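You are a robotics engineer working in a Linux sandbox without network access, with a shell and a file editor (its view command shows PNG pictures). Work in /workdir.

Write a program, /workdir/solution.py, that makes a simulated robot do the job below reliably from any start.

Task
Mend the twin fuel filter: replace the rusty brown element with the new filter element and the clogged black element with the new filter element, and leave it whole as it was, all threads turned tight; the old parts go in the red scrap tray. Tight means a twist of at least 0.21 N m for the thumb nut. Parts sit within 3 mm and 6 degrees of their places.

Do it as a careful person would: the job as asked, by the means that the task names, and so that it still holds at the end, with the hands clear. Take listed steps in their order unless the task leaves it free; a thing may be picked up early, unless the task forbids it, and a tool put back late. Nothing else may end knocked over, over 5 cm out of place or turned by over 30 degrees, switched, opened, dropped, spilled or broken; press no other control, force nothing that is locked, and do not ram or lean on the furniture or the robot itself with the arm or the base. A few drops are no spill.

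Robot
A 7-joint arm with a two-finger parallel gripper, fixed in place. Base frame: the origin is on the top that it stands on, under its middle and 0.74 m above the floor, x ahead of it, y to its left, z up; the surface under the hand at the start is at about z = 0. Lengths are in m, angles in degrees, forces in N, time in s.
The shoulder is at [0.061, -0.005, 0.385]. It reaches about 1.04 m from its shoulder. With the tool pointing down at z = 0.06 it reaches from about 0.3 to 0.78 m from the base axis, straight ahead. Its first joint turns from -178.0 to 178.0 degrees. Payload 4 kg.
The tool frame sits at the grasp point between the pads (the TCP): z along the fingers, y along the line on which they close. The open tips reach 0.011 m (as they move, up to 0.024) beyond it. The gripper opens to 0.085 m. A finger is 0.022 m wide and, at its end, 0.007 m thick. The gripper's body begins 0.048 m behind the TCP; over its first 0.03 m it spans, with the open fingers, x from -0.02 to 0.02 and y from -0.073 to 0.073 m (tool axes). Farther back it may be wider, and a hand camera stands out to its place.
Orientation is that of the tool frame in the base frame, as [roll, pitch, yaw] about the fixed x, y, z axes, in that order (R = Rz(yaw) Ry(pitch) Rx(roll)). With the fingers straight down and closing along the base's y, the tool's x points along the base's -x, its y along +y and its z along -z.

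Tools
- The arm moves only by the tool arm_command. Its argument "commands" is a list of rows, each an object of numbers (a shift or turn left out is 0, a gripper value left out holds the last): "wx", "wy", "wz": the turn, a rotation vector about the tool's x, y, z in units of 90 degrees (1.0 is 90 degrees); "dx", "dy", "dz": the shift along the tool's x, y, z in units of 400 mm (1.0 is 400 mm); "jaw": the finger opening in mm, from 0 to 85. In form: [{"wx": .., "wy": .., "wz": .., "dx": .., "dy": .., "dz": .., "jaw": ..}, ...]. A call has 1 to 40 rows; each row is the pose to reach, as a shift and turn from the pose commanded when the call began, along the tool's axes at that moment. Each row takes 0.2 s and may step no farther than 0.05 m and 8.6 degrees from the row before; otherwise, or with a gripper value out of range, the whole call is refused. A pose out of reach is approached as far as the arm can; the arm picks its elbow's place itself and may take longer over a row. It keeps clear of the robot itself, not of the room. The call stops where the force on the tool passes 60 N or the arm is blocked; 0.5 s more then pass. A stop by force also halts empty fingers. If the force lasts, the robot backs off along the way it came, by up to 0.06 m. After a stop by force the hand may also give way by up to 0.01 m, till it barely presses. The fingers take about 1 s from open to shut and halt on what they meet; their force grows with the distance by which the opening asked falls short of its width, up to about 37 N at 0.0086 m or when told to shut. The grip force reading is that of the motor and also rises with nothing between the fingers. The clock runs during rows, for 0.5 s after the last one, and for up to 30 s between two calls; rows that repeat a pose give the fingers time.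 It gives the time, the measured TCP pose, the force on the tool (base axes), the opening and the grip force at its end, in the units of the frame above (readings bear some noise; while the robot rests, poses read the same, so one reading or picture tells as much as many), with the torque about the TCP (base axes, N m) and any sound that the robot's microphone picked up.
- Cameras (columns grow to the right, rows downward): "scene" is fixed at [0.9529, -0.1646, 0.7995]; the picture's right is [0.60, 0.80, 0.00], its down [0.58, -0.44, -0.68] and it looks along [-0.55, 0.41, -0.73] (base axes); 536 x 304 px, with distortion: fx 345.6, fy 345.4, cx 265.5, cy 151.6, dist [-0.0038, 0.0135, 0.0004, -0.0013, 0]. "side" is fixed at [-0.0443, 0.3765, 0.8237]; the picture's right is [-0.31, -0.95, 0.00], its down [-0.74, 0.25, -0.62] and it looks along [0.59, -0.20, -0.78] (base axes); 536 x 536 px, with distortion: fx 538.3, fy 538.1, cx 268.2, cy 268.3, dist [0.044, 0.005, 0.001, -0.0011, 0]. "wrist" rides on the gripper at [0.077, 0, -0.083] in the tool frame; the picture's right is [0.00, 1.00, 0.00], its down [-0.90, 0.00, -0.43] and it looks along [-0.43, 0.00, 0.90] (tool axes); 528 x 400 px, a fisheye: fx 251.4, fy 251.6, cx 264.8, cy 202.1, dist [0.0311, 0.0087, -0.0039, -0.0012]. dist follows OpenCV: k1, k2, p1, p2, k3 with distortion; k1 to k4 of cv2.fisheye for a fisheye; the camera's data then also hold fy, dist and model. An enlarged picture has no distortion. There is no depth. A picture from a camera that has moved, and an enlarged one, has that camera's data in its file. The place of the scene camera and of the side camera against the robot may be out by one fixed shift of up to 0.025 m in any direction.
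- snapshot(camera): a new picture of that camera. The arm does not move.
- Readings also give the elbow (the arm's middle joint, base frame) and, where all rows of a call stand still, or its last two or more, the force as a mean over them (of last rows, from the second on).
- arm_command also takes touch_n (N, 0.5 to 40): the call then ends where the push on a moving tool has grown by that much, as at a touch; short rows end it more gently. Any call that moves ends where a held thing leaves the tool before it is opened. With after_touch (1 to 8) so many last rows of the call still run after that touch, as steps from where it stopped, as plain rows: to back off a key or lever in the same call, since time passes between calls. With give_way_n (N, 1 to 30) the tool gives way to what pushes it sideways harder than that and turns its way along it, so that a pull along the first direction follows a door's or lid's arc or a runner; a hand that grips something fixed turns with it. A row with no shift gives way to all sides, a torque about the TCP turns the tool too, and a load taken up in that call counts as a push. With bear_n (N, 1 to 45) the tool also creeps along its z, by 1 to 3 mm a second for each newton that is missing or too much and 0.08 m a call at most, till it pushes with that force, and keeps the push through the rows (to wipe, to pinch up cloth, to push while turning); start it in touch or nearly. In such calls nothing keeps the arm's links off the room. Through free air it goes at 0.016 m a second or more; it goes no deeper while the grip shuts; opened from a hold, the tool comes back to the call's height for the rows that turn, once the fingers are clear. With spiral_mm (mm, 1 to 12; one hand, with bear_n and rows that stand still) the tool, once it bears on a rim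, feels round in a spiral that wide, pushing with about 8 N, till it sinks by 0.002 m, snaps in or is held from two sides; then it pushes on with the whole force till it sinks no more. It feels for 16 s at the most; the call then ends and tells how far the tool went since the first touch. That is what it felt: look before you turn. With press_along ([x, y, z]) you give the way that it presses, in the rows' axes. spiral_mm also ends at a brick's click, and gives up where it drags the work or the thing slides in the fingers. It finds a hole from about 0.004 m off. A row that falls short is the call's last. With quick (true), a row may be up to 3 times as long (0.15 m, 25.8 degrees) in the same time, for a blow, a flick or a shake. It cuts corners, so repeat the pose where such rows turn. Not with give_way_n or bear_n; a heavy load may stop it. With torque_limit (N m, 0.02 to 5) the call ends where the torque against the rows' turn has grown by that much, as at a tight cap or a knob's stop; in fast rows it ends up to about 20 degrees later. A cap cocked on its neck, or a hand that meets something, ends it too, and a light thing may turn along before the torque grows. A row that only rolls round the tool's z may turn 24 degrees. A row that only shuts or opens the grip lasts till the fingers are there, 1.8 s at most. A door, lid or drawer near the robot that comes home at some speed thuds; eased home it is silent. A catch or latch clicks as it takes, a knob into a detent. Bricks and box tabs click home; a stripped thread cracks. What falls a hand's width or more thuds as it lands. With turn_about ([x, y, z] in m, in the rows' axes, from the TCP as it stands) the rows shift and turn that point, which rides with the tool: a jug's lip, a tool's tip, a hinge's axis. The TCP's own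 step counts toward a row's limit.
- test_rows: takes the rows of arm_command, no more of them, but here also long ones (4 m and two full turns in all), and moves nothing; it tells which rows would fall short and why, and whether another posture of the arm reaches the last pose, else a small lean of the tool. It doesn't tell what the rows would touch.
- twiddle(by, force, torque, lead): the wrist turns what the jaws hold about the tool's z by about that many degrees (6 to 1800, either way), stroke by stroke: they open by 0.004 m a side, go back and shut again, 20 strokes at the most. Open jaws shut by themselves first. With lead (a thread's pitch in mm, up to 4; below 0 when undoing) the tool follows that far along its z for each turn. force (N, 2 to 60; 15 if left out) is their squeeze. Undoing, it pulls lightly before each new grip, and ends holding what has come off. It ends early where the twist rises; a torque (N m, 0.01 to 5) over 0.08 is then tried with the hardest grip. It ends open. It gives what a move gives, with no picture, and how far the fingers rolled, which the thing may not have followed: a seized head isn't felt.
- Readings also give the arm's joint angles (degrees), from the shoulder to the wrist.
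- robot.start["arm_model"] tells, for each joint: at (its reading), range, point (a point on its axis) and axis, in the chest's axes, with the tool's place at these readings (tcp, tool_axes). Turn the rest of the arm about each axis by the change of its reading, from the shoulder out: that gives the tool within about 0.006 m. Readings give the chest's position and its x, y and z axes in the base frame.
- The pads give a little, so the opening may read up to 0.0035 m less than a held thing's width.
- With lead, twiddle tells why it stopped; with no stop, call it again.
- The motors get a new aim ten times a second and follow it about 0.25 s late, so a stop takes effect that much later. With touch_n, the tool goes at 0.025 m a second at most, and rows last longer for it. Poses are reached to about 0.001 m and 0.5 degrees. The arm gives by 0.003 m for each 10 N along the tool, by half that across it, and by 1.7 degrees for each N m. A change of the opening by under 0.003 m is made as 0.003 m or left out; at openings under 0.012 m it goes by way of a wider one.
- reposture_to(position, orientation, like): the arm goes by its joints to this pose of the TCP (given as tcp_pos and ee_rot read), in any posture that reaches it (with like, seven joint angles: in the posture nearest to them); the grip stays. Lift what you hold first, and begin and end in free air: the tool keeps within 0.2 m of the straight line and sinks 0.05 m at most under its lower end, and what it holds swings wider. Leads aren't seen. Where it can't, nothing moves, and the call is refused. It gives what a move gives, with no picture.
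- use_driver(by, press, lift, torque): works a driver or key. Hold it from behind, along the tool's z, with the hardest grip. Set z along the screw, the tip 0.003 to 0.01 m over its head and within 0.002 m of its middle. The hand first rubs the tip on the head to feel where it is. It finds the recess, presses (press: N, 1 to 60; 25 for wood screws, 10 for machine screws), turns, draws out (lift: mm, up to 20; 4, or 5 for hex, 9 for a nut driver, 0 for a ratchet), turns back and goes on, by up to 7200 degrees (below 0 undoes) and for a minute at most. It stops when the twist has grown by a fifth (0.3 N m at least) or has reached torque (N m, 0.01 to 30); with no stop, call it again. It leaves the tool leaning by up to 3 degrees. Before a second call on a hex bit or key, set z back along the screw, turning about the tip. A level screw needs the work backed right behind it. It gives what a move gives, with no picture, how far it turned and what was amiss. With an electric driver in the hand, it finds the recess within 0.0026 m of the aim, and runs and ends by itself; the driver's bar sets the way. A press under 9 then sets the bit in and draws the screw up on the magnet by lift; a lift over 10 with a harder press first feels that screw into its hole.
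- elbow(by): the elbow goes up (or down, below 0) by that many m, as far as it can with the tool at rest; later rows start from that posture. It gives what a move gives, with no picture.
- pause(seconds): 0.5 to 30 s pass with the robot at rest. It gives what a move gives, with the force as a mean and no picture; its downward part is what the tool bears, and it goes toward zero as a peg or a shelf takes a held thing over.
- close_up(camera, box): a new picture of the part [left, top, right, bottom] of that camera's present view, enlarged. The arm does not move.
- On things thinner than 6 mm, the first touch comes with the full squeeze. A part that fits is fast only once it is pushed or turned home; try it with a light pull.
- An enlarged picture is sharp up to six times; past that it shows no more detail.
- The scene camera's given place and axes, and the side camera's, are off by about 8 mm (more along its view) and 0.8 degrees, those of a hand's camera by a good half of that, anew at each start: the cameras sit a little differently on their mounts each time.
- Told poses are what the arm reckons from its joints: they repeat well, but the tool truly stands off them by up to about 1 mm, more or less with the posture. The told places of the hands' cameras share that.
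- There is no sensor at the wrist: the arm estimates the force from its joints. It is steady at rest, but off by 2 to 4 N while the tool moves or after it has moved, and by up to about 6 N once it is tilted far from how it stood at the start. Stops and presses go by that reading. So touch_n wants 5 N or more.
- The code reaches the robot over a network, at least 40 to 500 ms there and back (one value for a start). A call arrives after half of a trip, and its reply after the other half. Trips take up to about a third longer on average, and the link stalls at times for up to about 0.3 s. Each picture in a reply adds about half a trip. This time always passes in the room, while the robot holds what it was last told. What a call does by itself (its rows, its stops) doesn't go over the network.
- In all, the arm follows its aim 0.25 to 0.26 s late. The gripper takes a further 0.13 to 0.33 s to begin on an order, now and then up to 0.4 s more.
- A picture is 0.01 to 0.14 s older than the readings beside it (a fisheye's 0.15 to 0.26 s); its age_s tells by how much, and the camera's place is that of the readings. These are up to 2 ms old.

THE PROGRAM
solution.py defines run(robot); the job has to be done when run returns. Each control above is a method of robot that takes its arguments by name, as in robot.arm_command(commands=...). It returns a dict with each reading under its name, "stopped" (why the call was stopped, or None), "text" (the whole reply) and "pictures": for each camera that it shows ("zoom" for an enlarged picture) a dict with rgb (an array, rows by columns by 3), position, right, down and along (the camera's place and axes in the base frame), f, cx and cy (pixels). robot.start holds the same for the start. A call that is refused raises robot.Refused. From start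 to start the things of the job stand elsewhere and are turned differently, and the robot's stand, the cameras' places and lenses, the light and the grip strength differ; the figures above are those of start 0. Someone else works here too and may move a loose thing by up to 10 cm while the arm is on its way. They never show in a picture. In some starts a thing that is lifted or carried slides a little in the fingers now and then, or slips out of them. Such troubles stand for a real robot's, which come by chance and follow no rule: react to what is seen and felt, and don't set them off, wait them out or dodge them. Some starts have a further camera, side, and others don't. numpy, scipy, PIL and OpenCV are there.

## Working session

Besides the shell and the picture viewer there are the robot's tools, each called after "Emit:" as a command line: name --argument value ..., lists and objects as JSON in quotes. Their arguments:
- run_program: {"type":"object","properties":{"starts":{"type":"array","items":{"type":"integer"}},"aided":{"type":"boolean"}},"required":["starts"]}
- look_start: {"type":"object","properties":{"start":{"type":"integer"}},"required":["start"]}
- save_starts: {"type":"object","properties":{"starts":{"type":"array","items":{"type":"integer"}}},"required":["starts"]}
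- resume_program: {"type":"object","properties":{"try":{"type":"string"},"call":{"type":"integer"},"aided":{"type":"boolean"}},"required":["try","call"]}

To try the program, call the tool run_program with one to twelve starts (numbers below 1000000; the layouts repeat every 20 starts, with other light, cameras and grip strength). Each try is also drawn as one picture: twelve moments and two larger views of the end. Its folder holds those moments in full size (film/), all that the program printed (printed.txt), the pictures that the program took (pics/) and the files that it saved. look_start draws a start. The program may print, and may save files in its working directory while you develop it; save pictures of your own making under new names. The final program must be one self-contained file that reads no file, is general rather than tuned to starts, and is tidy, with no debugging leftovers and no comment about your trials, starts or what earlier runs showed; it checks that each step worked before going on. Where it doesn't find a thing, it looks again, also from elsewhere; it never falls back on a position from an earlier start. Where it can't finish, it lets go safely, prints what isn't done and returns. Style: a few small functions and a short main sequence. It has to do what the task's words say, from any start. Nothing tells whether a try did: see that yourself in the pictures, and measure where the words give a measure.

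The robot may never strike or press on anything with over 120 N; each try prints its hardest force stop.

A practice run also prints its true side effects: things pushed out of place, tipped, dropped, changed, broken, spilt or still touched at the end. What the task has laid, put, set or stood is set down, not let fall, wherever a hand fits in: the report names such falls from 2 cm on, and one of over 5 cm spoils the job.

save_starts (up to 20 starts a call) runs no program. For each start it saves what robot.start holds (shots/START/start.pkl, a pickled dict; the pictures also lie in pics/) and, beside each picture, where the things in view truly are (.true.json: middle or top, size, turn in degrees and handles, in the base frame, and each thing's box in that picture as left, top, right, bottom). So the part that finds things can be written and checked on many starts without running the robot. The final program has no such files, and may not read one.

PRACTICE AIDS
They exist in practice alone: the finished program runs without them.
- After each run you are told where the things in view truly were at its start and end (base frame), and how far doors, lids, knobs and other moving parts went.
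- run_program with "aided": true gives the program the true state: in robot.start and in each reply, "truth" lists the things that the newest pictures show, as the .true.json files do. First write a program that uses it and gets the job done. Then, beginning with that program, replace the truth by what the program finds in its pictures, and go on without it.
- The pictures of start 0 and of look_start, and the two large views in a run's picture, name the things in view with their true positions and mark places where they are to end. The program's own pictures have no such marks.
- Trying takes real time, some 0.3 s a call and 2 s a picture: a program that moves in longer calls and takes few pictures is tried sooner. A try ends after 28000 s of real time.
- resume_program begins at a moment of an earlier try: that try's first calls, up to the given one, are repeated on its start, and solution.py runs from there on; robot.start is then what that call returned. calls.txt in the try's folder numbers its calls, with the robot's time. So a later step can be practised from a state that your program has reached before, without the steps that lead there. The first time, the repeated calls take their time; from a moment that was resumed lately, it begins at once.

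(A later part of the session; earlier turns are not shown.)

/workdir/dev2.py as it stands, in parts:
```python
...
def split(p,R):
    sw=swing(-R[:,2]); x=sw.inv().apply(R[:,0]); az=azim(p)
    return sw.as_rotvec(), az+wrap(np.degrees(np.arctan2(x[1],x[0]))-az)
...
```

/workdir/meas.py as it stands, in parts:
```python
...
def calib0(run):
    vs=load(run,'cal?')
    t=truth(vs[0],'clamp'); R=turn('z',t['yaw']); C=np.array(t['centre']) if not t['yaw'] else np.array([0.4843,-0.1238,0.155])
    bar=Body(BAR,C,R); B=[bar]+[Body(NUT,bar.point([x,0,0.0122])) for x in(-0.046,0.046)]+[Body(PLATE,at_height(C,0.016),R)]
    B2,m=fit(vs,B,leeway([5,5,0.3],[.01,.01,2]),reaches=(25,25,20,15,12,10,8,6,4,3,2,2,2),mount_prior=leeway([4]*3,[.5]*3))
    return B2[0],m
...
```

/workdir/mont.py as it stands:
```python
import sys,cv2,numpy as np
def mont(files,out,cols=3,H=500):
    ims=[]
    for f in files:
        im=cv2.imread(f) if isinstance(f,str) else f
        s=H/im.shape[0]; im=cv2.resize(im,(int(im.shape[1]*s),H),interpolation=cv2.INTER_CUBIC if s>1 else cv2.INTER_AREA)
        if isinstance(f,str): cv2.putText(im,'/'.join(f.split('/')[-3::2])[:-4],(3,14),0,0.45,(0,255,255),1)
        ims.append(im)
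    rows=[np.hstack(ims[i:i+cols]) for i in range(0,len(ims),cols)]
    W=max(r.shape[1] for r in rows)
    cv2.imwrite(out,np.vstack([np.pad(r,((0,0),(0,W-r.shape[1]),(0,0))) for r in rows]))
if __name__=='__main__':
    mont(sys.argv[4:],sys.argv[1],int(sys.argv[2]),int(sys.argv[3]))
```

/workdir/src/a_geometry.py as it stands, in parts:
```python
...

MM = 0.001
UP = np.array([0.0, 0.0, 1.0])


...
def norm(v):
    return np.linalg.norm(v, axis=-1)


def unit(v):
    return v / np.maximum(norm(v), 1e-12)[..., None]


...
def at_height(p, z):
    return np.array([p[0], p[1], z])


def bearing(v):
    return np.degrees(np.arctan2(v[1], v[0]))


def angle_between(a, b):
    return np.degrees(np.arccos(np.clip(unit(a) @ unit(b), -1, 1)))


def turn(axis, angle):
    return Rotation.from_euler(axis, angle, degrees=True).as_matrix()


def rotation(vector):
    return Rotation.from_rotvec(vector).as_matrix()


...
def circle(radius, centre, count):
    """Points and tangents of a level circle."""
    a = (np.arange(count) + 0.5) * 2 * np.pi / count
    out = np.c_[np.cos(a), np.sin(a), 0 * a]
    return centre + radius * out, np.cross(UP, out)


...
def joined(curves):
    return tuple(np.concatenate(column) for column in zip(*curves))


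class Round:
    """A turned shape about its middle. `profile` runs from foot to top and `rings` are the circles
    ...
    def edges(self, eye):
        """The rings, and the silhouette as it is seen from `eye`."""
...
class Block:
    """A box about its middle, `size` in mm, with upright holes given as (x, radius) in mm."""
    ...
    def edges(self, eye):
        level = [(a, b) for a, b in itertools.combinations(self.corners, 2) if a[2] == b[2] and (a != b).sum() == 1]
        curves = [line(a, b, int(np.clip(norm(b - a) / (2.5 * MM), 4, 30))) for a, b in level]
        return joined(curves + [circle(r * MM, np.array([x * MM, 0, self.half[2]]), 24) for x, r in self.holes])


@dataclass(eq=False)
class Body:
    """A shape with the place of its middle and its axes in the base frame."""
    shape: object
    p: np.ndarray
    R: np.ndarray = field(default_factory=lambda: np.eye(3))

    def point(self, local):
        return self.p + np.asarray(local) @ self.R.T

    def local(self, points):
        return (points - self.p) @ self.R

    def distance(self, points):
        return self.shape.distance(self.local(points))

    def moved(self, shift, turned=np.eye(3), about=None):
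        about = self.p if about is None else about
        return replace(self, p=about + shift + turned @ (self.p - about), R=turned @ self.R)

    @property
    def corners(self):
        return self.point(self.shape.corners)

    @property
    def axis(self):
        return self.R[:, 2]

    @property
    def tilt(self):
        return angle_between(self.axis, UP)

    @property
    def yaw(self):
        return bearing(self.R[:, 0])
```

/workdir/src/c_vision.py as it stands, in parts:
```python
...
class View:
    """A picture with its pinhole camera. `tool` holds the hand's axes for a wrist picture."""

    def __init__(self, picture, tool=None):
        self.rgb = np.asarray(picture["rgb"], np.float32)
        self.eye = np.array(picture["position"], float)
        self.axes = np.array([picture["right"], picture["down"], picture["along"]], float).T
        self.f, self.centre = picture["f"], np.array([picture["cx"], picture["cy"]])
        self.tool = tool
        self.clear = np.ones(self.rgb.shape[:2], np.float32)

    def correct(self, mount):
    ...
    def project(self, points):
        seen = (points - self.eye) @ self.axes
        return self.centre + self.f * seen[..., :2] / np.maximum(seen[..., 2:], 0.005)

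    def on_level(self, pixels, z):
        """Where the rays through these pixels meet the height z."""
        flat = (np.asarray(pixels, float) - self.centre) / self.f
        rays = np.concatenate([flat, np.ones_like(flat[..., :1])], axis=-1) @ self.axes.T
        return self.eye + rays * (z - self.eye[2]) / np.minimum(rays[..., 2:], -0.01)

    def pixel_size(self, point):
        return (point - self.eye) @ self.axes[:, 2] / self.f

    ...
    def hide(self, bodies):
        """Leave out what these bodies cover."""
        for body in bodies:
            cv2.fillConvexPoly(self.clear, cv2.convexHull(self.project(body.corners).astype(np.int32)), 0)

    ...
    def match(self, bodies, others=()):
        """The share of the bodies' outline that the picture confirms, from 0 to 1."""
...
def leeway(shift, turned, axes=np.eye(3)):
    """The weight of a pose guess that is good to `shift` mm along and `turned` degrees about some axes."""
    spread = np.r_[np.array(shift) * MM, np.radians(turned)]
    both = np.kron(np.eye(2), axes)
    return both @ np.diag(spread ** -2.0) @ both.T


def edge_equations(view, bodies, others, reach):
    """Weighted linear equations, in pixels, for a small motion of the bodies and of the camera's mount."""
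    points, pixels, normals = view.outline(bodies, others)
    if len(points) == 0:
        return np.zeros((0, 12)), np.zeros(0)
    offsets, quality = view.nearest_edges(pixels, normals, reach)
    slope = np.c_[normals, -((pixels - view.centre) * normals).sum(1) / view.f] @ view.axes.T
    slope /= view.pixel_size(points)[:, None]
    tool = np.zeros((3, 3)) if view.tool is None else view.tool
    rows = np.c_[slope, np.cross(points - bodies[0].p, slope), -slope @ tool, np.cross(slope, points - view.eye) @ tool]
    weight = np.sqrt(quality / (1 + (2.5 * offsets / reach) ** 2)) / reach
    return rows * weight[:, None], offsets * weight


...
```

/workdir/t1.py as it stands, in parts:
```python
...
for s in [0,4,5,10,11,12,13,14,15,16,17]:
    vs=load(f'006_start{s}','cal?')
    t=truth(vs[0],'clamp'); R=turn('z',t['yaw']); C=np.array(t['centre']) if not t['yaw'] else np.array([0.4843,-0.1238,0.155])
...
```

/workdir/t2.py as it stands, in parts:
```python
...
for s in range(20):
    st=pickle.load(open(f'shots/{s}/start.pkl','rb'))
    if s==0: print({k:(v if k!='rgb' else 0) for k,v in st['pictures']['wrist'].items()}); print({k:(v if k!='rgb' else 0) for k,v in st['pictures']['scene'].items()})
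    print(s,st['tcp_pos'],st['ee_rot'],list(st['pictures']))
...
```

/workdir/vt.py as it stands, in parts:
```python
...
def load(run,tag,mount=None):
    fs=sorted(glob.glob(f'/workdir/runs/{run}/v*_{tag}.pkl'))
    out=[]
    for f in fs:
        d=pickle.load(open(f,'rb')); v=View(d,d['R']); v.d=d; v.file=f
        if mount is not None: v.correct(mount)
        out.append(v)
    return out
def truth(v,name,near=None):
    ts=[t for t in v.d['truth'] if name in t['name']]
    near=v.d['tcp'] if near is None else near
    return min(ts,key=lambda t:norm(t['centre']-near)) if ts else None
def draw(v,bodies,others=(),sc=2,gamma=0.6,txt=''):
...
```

```bash
cd /workdir && cat > src/b_parts.py <<'EOF'


# ---------------------------------------------------------------- shapes of the things and of the hand

CAN = [(28, 0), (28, 51), (22.8, 51.2), (22.8, 58.3), (21.2, 60)]
CAN_RINGS = [(4.8, 60), (9, 60), (19.3, 60), (22.8, 58.3), (28, 51), (28, 0), (4.8, 0)]
OLD_ELEMENT = Round(CAN, CAN_RINGS)
NEW_ELEMENT = Round(CAN, CAN_RINGS + [(28, 45), (28, 38), (28, 11)])
BOWL = Round([(28.2, 0), (28.2, 4), (27.5, 4.2), (27.5, 25), (26.7, 28.8), (24.6, 32.1), (21.3, 34.2), (17.5, 35)],
             [(4.7, 35), (28.2, 4), (28.2, 0)])
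NUT = Round([(9, 0), (9, 6.3), (14.3, 6.5), (14.3, 17)], [(14.2, 17), (4.3, 17), (14.3, 6.5), (9, 0), (4.3, 0)])
BAR = Block((124, 26, 8), holes=[(-46, 4.8), (46, 4.8)])
STUD = Round([(4, 0), (4, 111.5), (3, 113)], [(3, 113)])
SEAT = Round([(31.5, 0), (31.5, 44)], [(24, 44), (28.5, 44)])
PLATE, HOUSING, BRACKET = Block((210, 104, 8)), Block((92, 52, 30)), Block((160, 8, 50))
BOARD, MAT, TRAY = Block((760, 270, 12)), Block((240, 155, 2)), Block((190, 125, 28))
STUDS_AT = (-0.046, 0.046)


def placed(frame, shape, x, y, z):
    """A body at (x, y) along a level frame's axes and with its middle at height z."""
    return Body(shape, at_height(frame.point([x, y, 0]), z), frame.R)


def head_bodies(plate):
    return [plate, placed(plate, HOUSING, 0, 0, 0.035), placed(plate, BRACKET, 0, 0.03, 0.045),
            *(placed(plate, shape, x, 0, z) for x in STUDS_AT for shape, z in ((SEAT, 0.042), (STUD, 0.1205)))]


def tip_reach(width):
    """How far the finger tips stand beyond the TCP at this opening."""
    return np.sqrt(0.05715 ** 2 - (width / 2 - 0.0052) ** 2) - 0.0321


def hand_bodies(tool, width):
    """Boxes round the pads, links, palm, wrist and camera."""
    gap, tip = width / 2 / MM, tip_reach(width) / MM
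    boxes = [(-20, 20, -64, 64, -78, -48), (-42, 42, -45, 45, -250, -78), (30, 112, -40, 40, -135, -75)]
    for side in (-1, 1):
        boxes += [(-11, 11, side * gap, side * (gap + 7), tip - 38, tip),
                  (-9, 9, side * (gap + 7), side * (gap + 16), tip - 45, tip - 5),
                  (-20, 20, side * (gap + 2), side * (gap + 31), -50, tip - 38)]
    limits = np.reshape(boxes, (-1, 3, 2))
    return [Body(Block(np.ptp(box, axis=1)), tool.point(box.mean(axis=1) * MM), tool.R) for box in limits]
EOF
python - <<'EOF'
import re
s=open('/workdir/src/c_vision.py').read()
s=s.replace('''"""A picture with its pinhole camera. `tool` holds the hand's axes for a wrist picture."""

    def __init__(self, picture, tool=None):''','''"""A picture of the wrist camera, taken with the tool's axes at `tool`."""

    def __init__(self, picture, tool):''')
s=s.replace('''        self.tool = tool
''','''        self.fisheye = picture["dist"] if picture.get("model") == "fisheye" else None
        self.tool = tool
''')
s=s.replace('''        return self.centre + self.f * seen[..., :2] / np.maximum(seen[..., 2:], 0.005)
''','''        if self.fisheye is None:
            return self.centre + self.f * seen[..., :2] / np.maximum(seen[..., 2:], 0.005)
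        angle = np.arctan2(norm(seen[..., :2]), seen[..., 2])[..., None]
        return self.centre + self.f * unit(seen[..., :2]) * angle * np.polyval([*self.fisheye[::-1], 1], angle ** 2)
''')
a=s.index('    def on_level'); b=s.index('    def pixel_size')
s=s[:a]+s[b:]
s=s.replace("return (point - self.eye) @ self.axes[:, 2] / self.f","return norm(point - self.eye) / self.f")
a=s.index('    slope = np.c_'); b=s.index('    weight = np.sqrt(quality')
s=s[:a]+'''    nudged = view.project(points[:, None] + 0.1 * MM * np.eye(3)) - pixels[:, None]
    slope = (nudged * normals[:, None]).sum(axis=2) / (0.1 * MM)
    rows = np.c_[slope, np.cross(points - bodies[0].p, slope),
                 -slope @ view.tool, np.cross(slope, points - view.eye) @ view.tool]
'''+s[b:]
open('/workdir/src/c_vision.py','w').write(s)
EOF
cat > t3.py <<'EOF'
from meas import *
run='006_start5'; bar,m=calib0(run)
ims=[]
for tag in ['held_nut0','held_bar','open_bar','held_bowl0','open_new0','cal1']:
    v=load(run,tag,m)[0]; im=draw(v,[],gamma=0.45)
    print((v.d['position']-v.d['tcp'])@v.d['R']*1000)
    for i,b in enumerate(hand_bodies(Body(None,v.d['tcp'],v.d['R']),v.d['width'])):
        if i in(1,2): continue
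        cv2.polylines(im,[cv2.convexHull((v.project(b.corners)*2).astype(np.int32))],True,(0,255,0),2)
    ims.append(im)
mont(ims,'my/a.png',3,640)
EOF
python t3.py
```

```text
[ 76.23   0.28 -82.63]
[ 76.3    0.76 -82.67]
[ 76.87   0.64 -83.07]
[ 76.65   0.29 -83.07]
[ 76.86   0.37 -82.47]
[ 76.65   0.01 -82.83]
```

View /workdir/my/a.png

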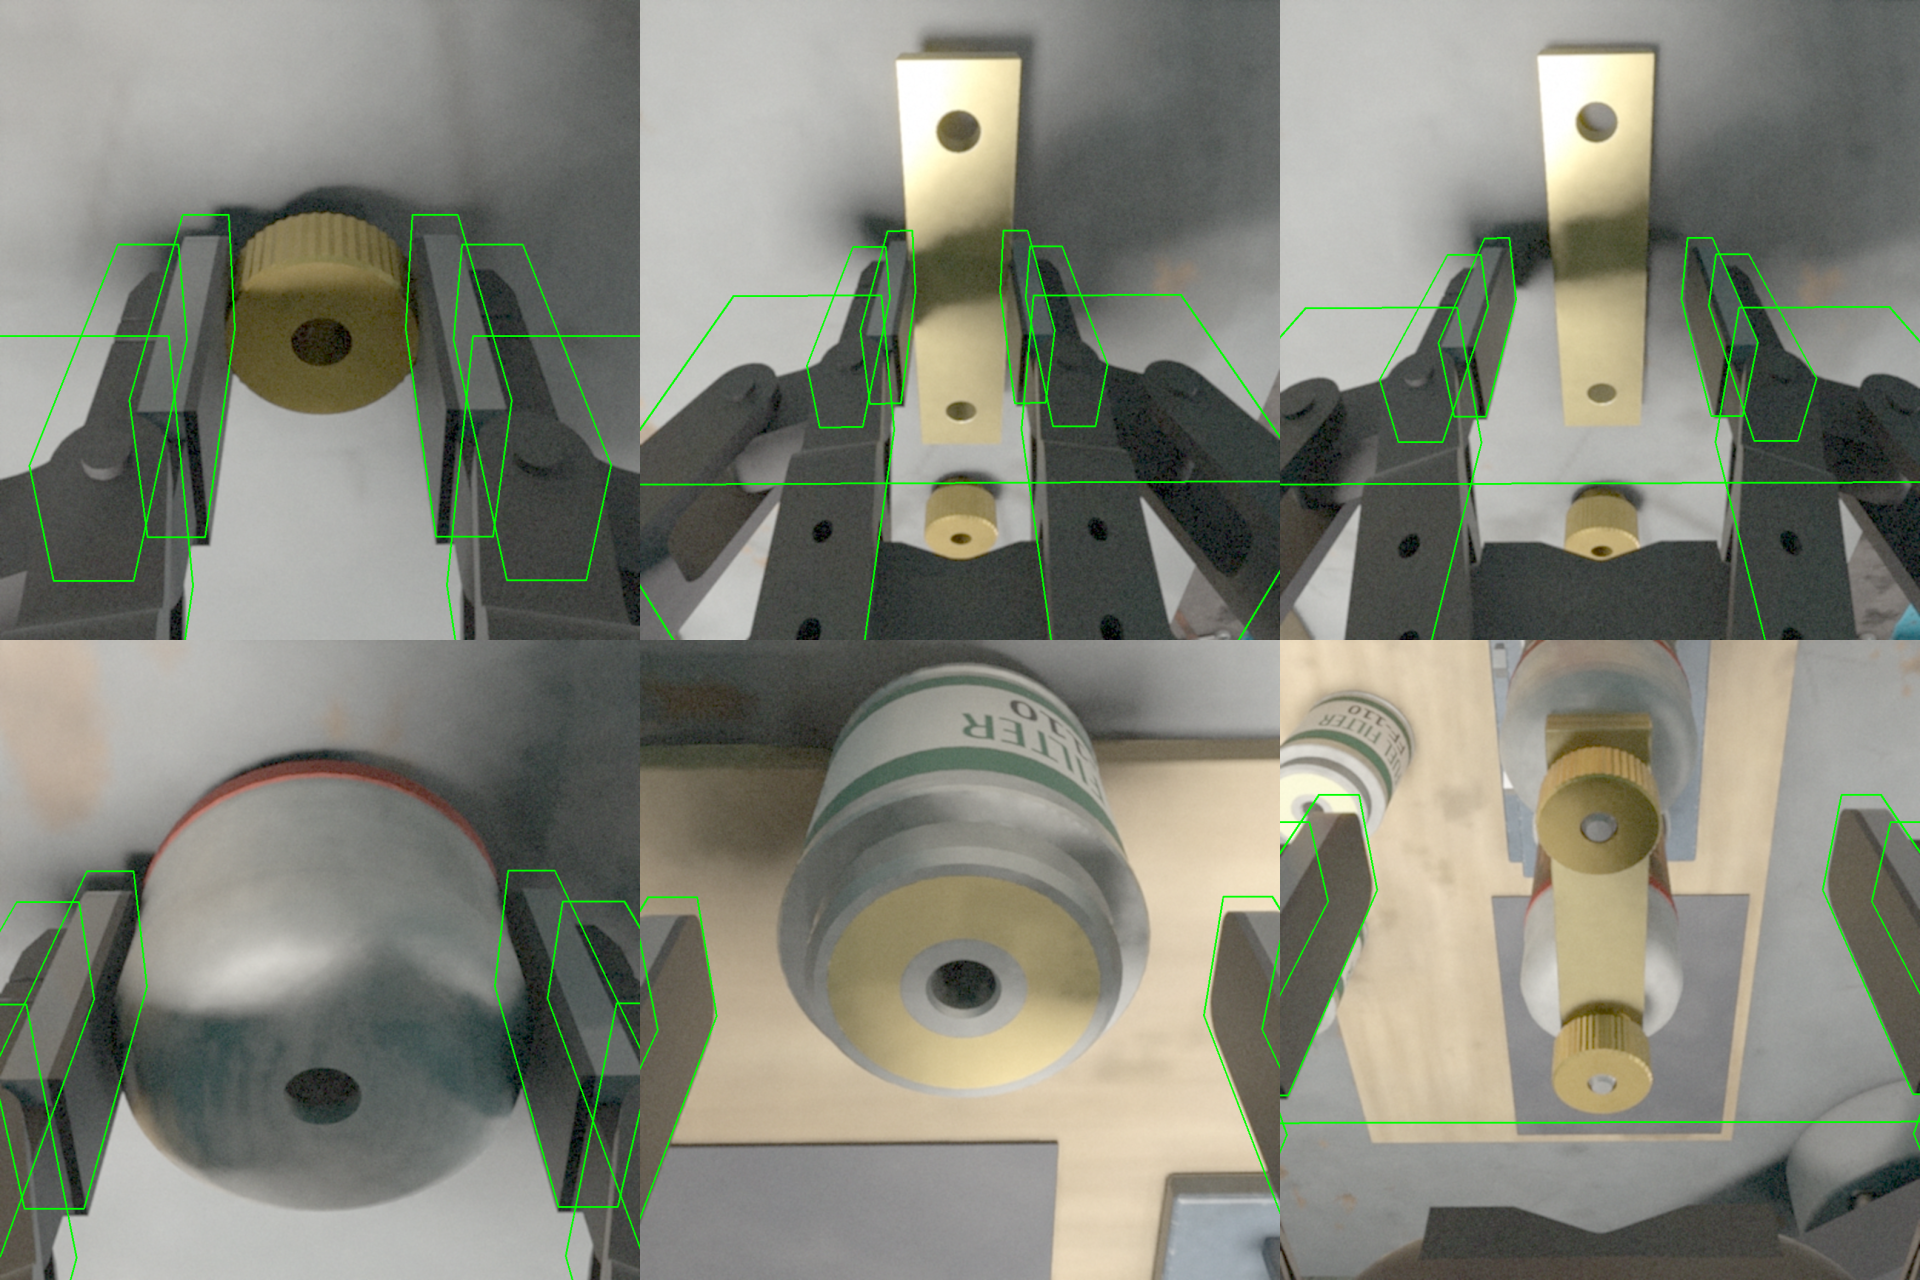

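```bash
cd /workdir && cat > t4.py <<'EOF'
from vt import *
import re
for s in [0,5,12,13,14,15,17]:
    st=pickle.load(open(f'shots/{s}/start.pkl','rb')); R=turn('xyz',st['ee_rot']); pic=st['pictures']['wrist']; off=(pic['position']-st['tcp_pos'])@R
    L={int(l.split()[0][1:]):l for l in open(f'runs/006_start{s}/log.txt') if l.startswith('#')}
    E=[]
    for v in load(f'006_start{s}','*'):
        n=int(v.file.split('/v')[-1][:3]); l=L.get(n-1,'')
        m=re.search(r'GO .*?r (\[.*?\])',l)
        if not m: continue
        tg=np.array(eval(m.group(1))); E.append(np.r_[v.d['tcp']*1000-tg,(v.eye-v.d['R']@off)*1000-tg,(v.eye-v.d['R']@off-v.d['tcp'])*1000])
    E=np.array(E); print(s,off*1000,pic['along']@R,pic['f'],pic['cx'],pic['cy'],v.d['age_s'],'rms',np.sqrt((E**2).mean(0)))
print(repr(v.d['position'].tolist()),v.d['along'].tolist())
EOF
python t4.py; grep -m3 -A3 close_up runs/006_start5/calls.txt | cut -c1-200
```

```text
0 [ 76.8   0.3 -83. ] [-0.43 -0.    0.9 ] 251.4 264.8 202.1 0.2 rms [0.6  0.52 0.55 0.48 0.52 0.6  0.44 0.32 0.49]
5 [ 76.4   0.3 -82.7] [-0.43  0.    0.9 ] 251.4 264.8 202.1 0.191 rms [0.6  0.43 0.58 0.56 0.58 0.5  0.32 0.47 0.31]
12 [ 76.66   0.4  -82.73] [-0.43  0.    0.9 ] 251.4 264.8 202.1 0.238 rms [0.72 0.64 0.54 0.69 0.57 0.56 0.36 0.25 0.36]
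13 [ 76.66   0.71 -82.43] [-0.43  0.    0.9 ] 251.4 264.8 202.1 0.156 rms [0.59 0.56 0.62 0.69 0.59 0.55 0.48 0.41 0.51]
14 [ 76.9   0.3 -82.7] [-0.43 -0.    0.9 ] 251.4 264.8 202.1 0.221 rms [0.66 0.47 0.48 0.58 0.47 0.48 0.31 0.2  0.29]
15 [ 76.9   0.3 -82.7] [-0.43 -0.    0.9 ] 251.4 264.8 202.1 0.224 rms [0.61 0.45 0.44 0.62 0.43 0.48 0.34 0.25 0.26]
17 [ 77.1   0.1 -82.9] [-0.43  0.    0.9 ] 251.4 264.8 202.1 0.207 rms [0.68 0.64 0.43 0.63 0.57 0.68 0.39 0.43 0.5 ]
[0.4497, -0.2125, 0.3229] [0.1137, 0.4171, -0.9017]
4 14.4 s close_up
5 18.2 s arm_command
6 18.5 s close_up
7 21.7 s arm_command
8 21.9 s close_up
9 24.3 s arm_command
10 25.2 s arm_command
11 27.3 s arm_command
```

```bash
cd /workdir && cat >> vt.py <<'EOF'
def prep(v):
    v.hide(hand_bodies(Body(None,v.d['tcp'],v.d['R']),v.d['width'])[2:]); return v
def stack(plate,n=4,el=None):
    el=el or OLD_ELEMENT
    L=[[placed(plate,el,x,0,0.094) for x in STUDS_AT],[placed(plate,BOWL,x,0,0.1335) for x in STUDS_AT],[placed(plate,BAR,0,0,0.155)],[placed(plate,NUT,x,0,0.1675) for x in STUDS_AT]]
    return sum(L[:n],[])
def calib(run):
    vs=[prep(v) for v in load(run,'cal?')]
    t=truth(vs[0],'clamp'); R=turn('z',t['yaw']); C=np.array(t['centre']) if not t['yaw'] else np.array([0.4843,-0.1238,0.155])
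    plate=Body(PLATE,at_height(C,0.016),R); B=head_bodies(plate)+stack(plate)
    B2,m=fit(vs,B,leeway([5,5,0.3],[.01,.01,2]),reaches=(25,25,20,15,12,10,8,6,4,3,2,2,2),mount_prior=leeway([4]*3,[.5]*3))
    return B2,m,vs,plate
RUNS=[f'006_start{s}' for s in [0,4,5,7,10,11,12,13,14,15,16,17]]
EOF
python - <<'EOF'
s=open('/workdir/src/b_parts.py').read()
s=s.replace("boxes = [(-20, 20, -64, 64, -78, -48), (-42, 42, -45, 45, -250, -78), (30, 112, -40, 40, -135, -75)]","boxes = [(30, 112, -40, 40, -135, -75), (-42, 42, -45, 45, -250, -78), (-20, 20, -64, 64, -78, -48)]")
s=s.replace("Boxes round the pads, links, palm, wrist and camera.","Boxes round the camera, wrist, palm, pads and links.")
open('/workdir/src/b_parts.py','w').write(s)
EOF
cat > t1.py <<'EOF'
from vt import *
ims=[];M={}
for run in RUNS+[f'005_start{s}' for s in(1,2,3,6,8,9)]:
    t0=time.time(); B2,m,vs,pl=calib(run); M[run]=m,B2[0].p,B2[0].R
    print(run,(B2[0].p-pl.p)*1000,round(B2[0].yaw-pl.yaw,2),m[:3]*1000,np.degrees(m[3:]),[round(v.match(B2),2) for v in vs],np.sqrt([v.floor for v in vs])*100,round(time.time()-t0,2))
    if run[9:] in('5','12'): ims+=[draw(v,B2) for v in vs]
pickle.dump(M,open('mounts.pkl','wb'))
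mont(ims,'my/a.png',3,660)
EOF
python t1.py
```

```text
006_start0 [-0.08  0.61 -0.02] -0.35 [ 1.02 -1.33 -2.  ] [-0.3   0.12  0.16] [0.46, 0.46, 0.49] [2.9  3.02 3.6 ] 1.85
006_start4 [-0.31  0.31  0.01] -1.22 [-1.61  7.31  1.49] [-0.02 -0.09  0.87] [0.47, 0.46, 0.49] [3.69 4.67 4.3 ] 1.77
006_start5 [-0.27  0.3   0.02] 0.37 [ 1.55 -0.45  2.71] [-0.22  0.46  0.01] [0.45, 0.43, 0.47] [3.46 3.92 4.23] 1.78
006_start7 [-0.96  0.21 -0.03] 0.27 [ 3.57  1.65 -5.83] [-0.36  0.37  0.22] [0.43, 0.4, 0.48] [3.52 4.66 4.06] 1.75
006_start10 [ 0.27 -0.    0.06] 0.14 [-2.51 -1.16  9.6 ] [ 0.1   0.12 -0.54] [0.48, 0.46, 0.49] [3.06 3.11 3.39] 1.63
006_start11 [ 0.26 -0.35  0.01] -0.24 [1.04 0.81 1.08] [-0.04 -0.23 -0.34] [0.47, 0.46, 0.5] [3.11 3.31 3.6 ] 1.85
006_start12 [-0.76  0.94  0.07] -0.61 [-2.92  3.12 12.85] [0.11 0.18 0.07] [0.46, 0.44, 0.46] [3.53 3.61 4.51] 1.82
006_start13 [-0.36 -0.2   0.03] -0.58 [-0.33 -4.99  5.54] [0.53 0.15 0.4 ] [0.45, 0.4, 0.46] [3.43 3.64 3.94] 1.85
006_start14 [-0.39 -0.05 -0.04] -0.04 [ 1.15 -3.55 -5.84] [-0.04  0.03  0.09] [0.48, 0.45, 0.5] [2.86 3.13 3.2 ] 1.85
006_start15 [-0.21 -0.33  0.  ] 0.12 [ 0.64 -0.37  1.33] [-0.07  0.15 -0.48] [0.45, 0.42, 0.48] [3.78 4.25 3.9 ] 1.84
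006_start16 [-1.85  0.68 -0.04] 0.8 [ 5.18 -2.35 -5.86] [-0.05  0.52 -1.  ] [0.46, 0.47, 0.5] [2.95 3.2  3.63] 1.88
006_start17 [-0.09  0.42  0.01] 0.11 [-4.15 -3.77  2.28] [ 0.24 -0.61 -0.08] [0.23, 0.19, 0.27] [3.71 4.28 3.91] 1.85
005_start1 [ 0.69  0.53 -0.  ] -0.16 [ 3.21  0.39 -0.89] [-0.24 -0.36  0.05] [0.53, 0.46, 0.48] [2.74 2.81 3.51] 1.86
005_start2 [ 0.8  -0.15  0.03] -0.0 [ 1.91 -1.1   4.92] [ 0.07  0.08 -0.09] [0.55, 0.47, 0.49] [2.71 2.77 3.45] 1.87
005_start3 [-0.21  1.08 -0.05] 0.06 [ 0.45  0.43 -9.64] [-0.61 -0.06 -0.03] [0.5, 0.41, 0.45] [4.32 4.13 4.67] 1.86
005_start6 [ 0.86  0.62 -0.01] 1.21 [ 4.79 -3.52 -2.44] [-0.42 -0.37 -1.3 ] [0.49, 0.46, 0.48] [3.34 3.51 4.03] 1.88
005_start8 [-0.14 -0.13 -0.01] 1.15 [-2.23 -3.38 -0.2 ] [-0.43 -0.12 -1.26] [0.47, 0.44, 0.48] [3.14 3.33 3.75] 1.85
005_start9 [0.4  0.49 0.02] 0.16 [ 0.41 -5.93  3.52] [-0.31 -0.59 -0.08] [0.54, 0.47, 0.48] [3.47 3.86 4.3 ] 1.84
```

View /workdir/my/a.png

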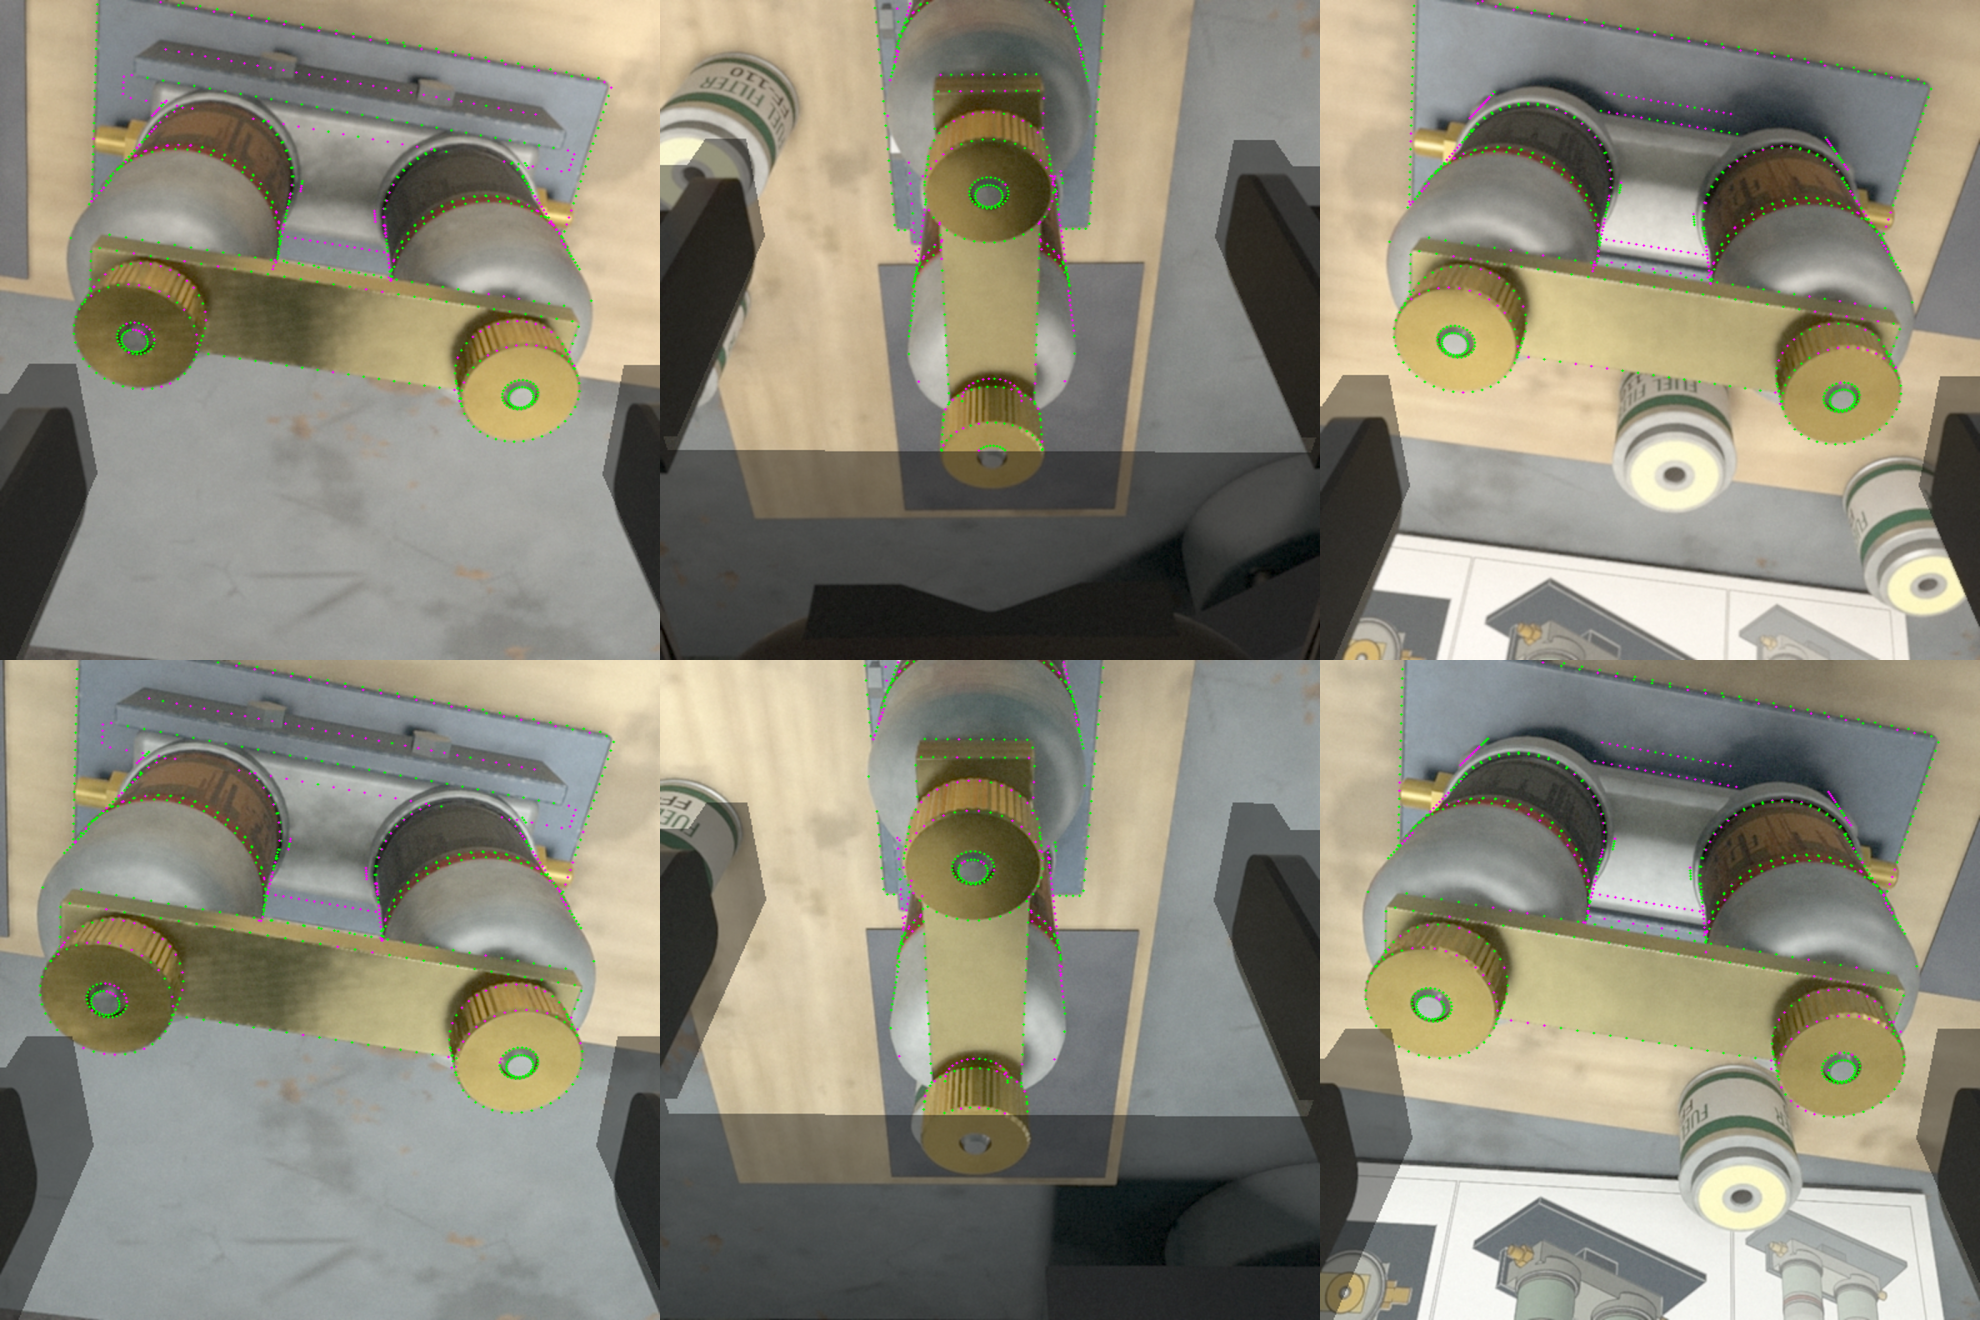

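```bash
cd /workdir && cat > src/c_vision.py <<'EOF'


# ---------------------------------------------------------------- finding shapes in pictures

def sample(image, pixels):
    """Bilinear values of an image at an array of pixels; zero outside of it."""
    if pixels.size == 0:
        return np.zeros(pixels.shape[:-1] + image.shape[2:])
    grid = pixels.reshape(len(pixels), -1, 2).astype(np.float32)
    return cv2.remap(image, grid, None, cv2.INTER_LINEAR).reshape(pixels.shape[:-1] + image.shape[2:])


def edge_tensor(rgb, blur):
    """Products (xx, xy, yy) of the gradient of log brightness, summed over the colours."""
    level = np.log(cv2.GaussianBlur(rgb, (0, 0), blur) + 20)
    gx, gy = cv2.Sobel(level, -1, 1, 0, scale=0.125), cv2.Sobel(level, -1, 0, 1, scale=0.125)
    return np.dstack([(gx * gx).sum(2), (gx * gy).sum(2), (gy * gy).sum(2)])


def visible_edges(eye, bodies, others=()):
    """Points and tangents of the bodies' edges that neither they nor `others` cover."""
    curves = [(body, *body.shape.edges(body.local(eye))) for body in bodies]
    points, tangents = joined([(body.point(on), along @ body.R.T) for body, on, along in curves])
    steps = np.r_[0.8, 1.5, 3, 5, 8:(60 if len(bodies) + len(others) == 1 else 170):6] * MM
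    rays = points[:, None] + unit(eye - points)[:, None] * steps[:, None]
    seen = np.ones(len(points), bool)
    for body in (*bodies, *others):
        seen[seen] = body.distance(rays[seen]).min(axis=1) > -0.2 * MM
    return points[seen], tangents[seen]


class View:
    """A picture of the wrist camera, taken with the tool at the pose `tool`."""

    def __init__(self, picture, tool):
        self.rgb = np.asarray(picture["rgb"], np.float32)
        self.camera = Pose(np.array(picture["position"]), np.array([picture[k] for k in ("right", "down", "along")]).T)
        self.f, self.centre = picture["f"], np.array([picture["cx"], picture["cy"]])
        self.fisheye = picture["dist"] if picture.get("model") == "fisheye" else None
        self.tool = tool
        self.tensor = edge_tensor(self.rgb, 1.0)
        self.clear = np.ones(self.rgb.shape[:2], np.float32)

    def correct(self, mount):
        """Shift and turn the camera by a mounting error, given in the tool's axes."""
        self.camera = self.camera.moved(self.tool.R @ mount[:3], rotation(self.tool.R @ mount[3:]))

    def pixels(self, seen):
        """The pixels of points that are given in the camera's axes."""
        if self.fisheye is None:
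            return self.centre + self.f * seen[..., :2] / np.maximum(seen[..., 2:], 0.005)
        angle = np.arctan2(norm(seen[..., :2]), seen[..., 2])[..., None]
        return self.centre + self.f * unit(seen[..., :2]) * angle * np.polyval([*self.fisheye[::-1], 1], angle ** 2)

    def project(self, points):
        return self.pixels(self.camera.local(points))

    def pixel_size(self, point):
        return norm(point - self.camera.p) / self.f

    def shows(self, points):
        return sample(self.clear, self.project(points)) > 0.99

    def hide(self, bodies):
        """Leave out what these bodies cover."""
        for body in bodies:
            if self.camera.local(body.p)[2] > 0.02:
                cv2.fillConvexPoly(self.clear, cv2.convexHull(self.project(body.corners).astype(np.int32)), 0)

    def outline(self, bodies, others=()):
        """Points, pixels and picture normals of the bodies' edges, as far as the picture shows them."""
        points, tangents = visible_edges(self.camera.p, bodies, others)
        points, tangents = (x[self.shows(points)] for x in (points, tangents))
        pixels = self.project(points)
        along = unit(self.project(points + 0.1 * MM * tangents) - pixels)
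        return points, pixels, np.c_[-along[:, 1], along[:, 0]]

    def nearest_edges(self, pixels, normals, reach):
        """For each pixel, the offset along its normal to the likeliest edge, and that edge's quality."""
        offsets = np.arange(-np.ceil(reach) - 1, np.ceil(reach) + 2)
        xx, xy, yy = np.moveaxis(sample(self.tensor, pixels[:, None] + offsets[:, None] * normals[:, None]), 2, 0)
        nx, ny = normals[:, :1], normals[:, 1:]
        power = np.maximum(xx * nx * nx + 2 * xy * nx * ny + yy * ny * ny, 0)
        quality = (power / (power + 6 * (xx + yy - power) + FAINT_EDGE ** 2))[:, 1:-1]
        before, here, after = np.sqrt(power[:, :-2]), np.sqrt(power[:, 1:-1]), np.sqrt(power[:, 2:])
        quality = quality * ((here >= before) & (here > after))
        nearness = np.exp(-0.7 * (offsets[1:-1] / reach) ** 2)
        best = np.arange(len(pixels)), np.argmax(quality * here ** 0.25 * nearness, axis=1)
        bend = np.maximum(2 * here - before - after, 1e-9)
        return offsets[1:-1][best[1]] + np.clip((after - before)[best] / bend[best] / 2, -0.5, 0.5), quality[best]

    def match(self, bodies, others=()):
        """The share of the bodies' outline that the picture confirms, from 0 to 1."""
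        points, pixels, normals = self.outline(bodies, others)
        slack = max(0.8, 0.35 * MM / self.pixel_size(bodies[0].p))
        offsets, quality = self.nearest_edges(pixels, normals, 2 * slack)
        return np.sum(quality * np.exp(-0.5 * (offsets / slack) ** 2)) / max(len(points), 60)

    def scan(self, guesses, span, cell):
        """Slide each guess, a list of bodies, by up to `span` either way on its level.

        The picture is rectified to a grid of `cell`. Gives each guess's score and its best place."""
        eye, centre = self.camera.p, guesses[0][0].p
        outlines = []
        for bodies in guesses:
            points, tangents = visible_edges(eye, bodies)
            on, ahead = (eye + (p - eye) * (centre[2] - eye[2]) / (p[:, 2:] - eye[2]) for p in (points, points + MM * tangents))
            outlines.append((np.rint((on - centre)[:, :2] / cell).astype(int), unit(ahead - on)))
        half, free = max(np.abs(cells).max() for cells, _ in outlines), int(np.ceil(span / cell))
        ticks = np.arange(-half - free, half + free + 1) * cell
        grid = centre + np.stack(np.broadcast_arrays(ticks, ticks[:, None], 0), axis=-1)
        xx, xy, yy = cv2.split(edge_tensor(sample(self.rgb, self.project(grid)), 1.1))
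        clear = cv2.erode(self.shows(grid).astype(np.float32), np.ones((5, 5)))
        directions = np.dstack([xx - yy, 2 * xy]) * (clear / (xx + yy + (2 * FAINT_EDGE) ** 2))[..., None]
        found = []
        for bodies, (cells, along) in zip(guesses, outlines):
            template = np.zeros((2 * half + 1, 2 * half + 1, 2), np.float32)
            np.add.at(template, tuple(cells.T[::-1] + half),
                      np.c_[along[:, 1] ** 2 - along[:, 0] ** 2, -2 * along[:, 0] * along[:, 1]] / len(cells))
            _, score, _, spot = cv2.minMaxLoc(cv2.matchTemplate(directions, template, cv2.TM_CCORR))
            shift = np.r_[np.array(spot) - free, 0] * cell * (eye[2] - bodies[0].p[2]) / (eye[2] - centre[2])
            found.append((score, [body.moved(shift) for body in bodies]))
        return found


def best_of(scored):
    return max(scored, key=lambda entry: entry[0])


def leeway(shift, turned, axes=np.eye(3)):
    """The weight of a pose guess that is good to `shift` mm along and `turned` degrees about some axes."""
    spread = np.r_[np.array(shift) * MM, np.radians(turned)]
    both = np.kron(np.eye(2), axes)
    return both @ np.diag(spread ** -2.0) @ both.T


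def edge_equations(view, bodies, others, reach):
    """Weighted linear equations, in pixels, for a small motion of the bodies and of the camera's mount."""
    points, pixels, normals = view.outline(bodies, others)
    offsets, quality = view.nearest_edges(pixels, normals, reach)
    nudged = view.project(points[:, None] + 0.1 * MM * np.eye(3)) - pixels[:, None]
    slope = (nudged * normals[:, None]).sum(axis=2) / (0.1 * MM)
    rows = np.c_[slope, np.cross(points - bodies[0].p, slope),
                 -slope @ view.tool.R, np.cross(slope, points - view.camera.p) @ view.tool.R]
    weight = np.sqrt(quality / (1 + (2.5 * offsets / reach) ** 2)) / reach
    return rows * weight[:, None], offsets * weight


def fit(views, bodies, prior, others=(), reaches=(10, 8, 6, 4, 3, 2, 2), mount_prior=None):
    """Move the bodies, as one, until their outlines lie on the pictures' edges.

    With `mount_prior` the views' camera mounting is adjusted too. Gives the bodies and that adjustment."""
    size = 6 if mount_prior is None else 12
    weight, total = np.zeros((size, size)), np.zeros(size)
    weight[:6, :6] = prior
    if mount_prior is not None:
        weight[6:, 6:] = mount_prior
    for reach in reaches:
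        rows, offsets = joined([edge_equations(view, bodies, others, reach) for view in views])
        rows = rows[:, :size]
        step = np.linalg.solve(rows.T @ rows + weight, rows.T @ offsets - weight @ total)
        total += step
        bodies = [body.moved(step[:3], rotation(step[3:6]), bodies[0].p) for body in bodies]
        if mount_prior is not None:
            for view in views:
                view.correct(step[6:])
    return bodies, total[6:]
EOF
python - <<'EOF'
s=open('/workdir/src/a_geometry.py').read()
a=s.index('@dataclass(eq=False)\nclass Body')
s=s[:a]+'''@dataclass(eq=False)
class Pose:
    """A place and its axes in the base frame."""
    p: np.ndarray
    R: np.ndarray

    def point(self, local):
        return self.p + np.asarray(local) @ self.R.T

    def local(self, points):
        return (points - self.p) @ self.R

    def moved(self, shift, turned=np.eye(3), about=None):
        about = self.p if about is None else about
        return replace(self, p=about + shift + turned @ (self.p - about), R=turned @ self.R)

    def carried(self, start, end):
        """This pose after riding along with something that goes from `start` to `end`."""
        return self.moved(end.p - start.p, end.R @ start.R.T, start.p)

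    @property
    def axis(self):
        return self.R[:, 2]

    @property
    def tilt(self):
        return angle_between(self.axis, UP)

    @property
    def yaw(self):
        return bearing(self.R[:, 0])


@dataclass(eq=False)
class Body(Pose):
    """A shape with the pose of its middle."""
    shape: object

    def distance(self, points):
        return self.shape.distance(self.local(points))

    @property
    def corners(self):
        return self.point(self.shape.corners)
'''
s=s.replace("MM = 0.001\n","MM = 0.001\nFAINT_EDGE = 0.025\n")
open('/workdir/src/a_geometry.py','w').write(s)
s=open('/workdir/src/b_parts.py').read()
s=s.replace("Body(shape, at_height(frame.point([x, y, 0]), z), frame.R)","Body(at_height(frame.point([x, y, 0]), z), frame.R, shape)")
s=s.replace("Body(Block(np.ptp(box, axis=1)), tool.point(box.mean(axis=1) * MM), tool.R)","Body(tool.point(box.mean(axis=1) * MM), tool.R, Block(np.ptp(box, axis=1)))")
open('/workdir/src/b_parts.py','w').write(s)
s=open('/workdir/vt.py').read()
s=s.replace("View(d,d['R'])","View(d,Pose(d['tcp'],d['R']))").replace("Body(None,v.d['tcp'],v.d['R'])","v.tool").replace("Body(PLATE,at_height(C,0.016),R)","Body(at_height(C,0.016),R,PLATE)")
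open('/workdir/vt.py','w').write(s)
EOF
cat > t5.py <<'EOF'
from vt import *
M=pickle.load(open('mounts.pkl','rb'))
ims=[]
for run,tag,z in [('006_start5','survey',0.013),('006_start13','survey',0.013),('006_start0','survey',0.013)]:
    m,p,R=M[run]; v=load(run,tag,m)[0]; F=Pose(at_height(p,z),R)
    us=np.arange(-0.45,0.2,0.0005); vs=np.arange(0.3,-0.15,-0.0005)
    im=sample(v.rgb,v.project(F.point(np.stack(np.broadcast_arrays(us,vs[:,None],0),-1))))[:,:,::-1].astype(np.uint8).copy()
    for u in range(-450,200,10):
        for w in range(-150,300,10): cv2.circle(im,((u+450)*2,(300-w)*2),2 if u%50==0 and w%50==0 else 0,(0,0,255),-1)
    ims.append(im)
mont(ims[:2],'my/a.png',1,900)
EOF
python t5.py
```

```text
(no output)
```

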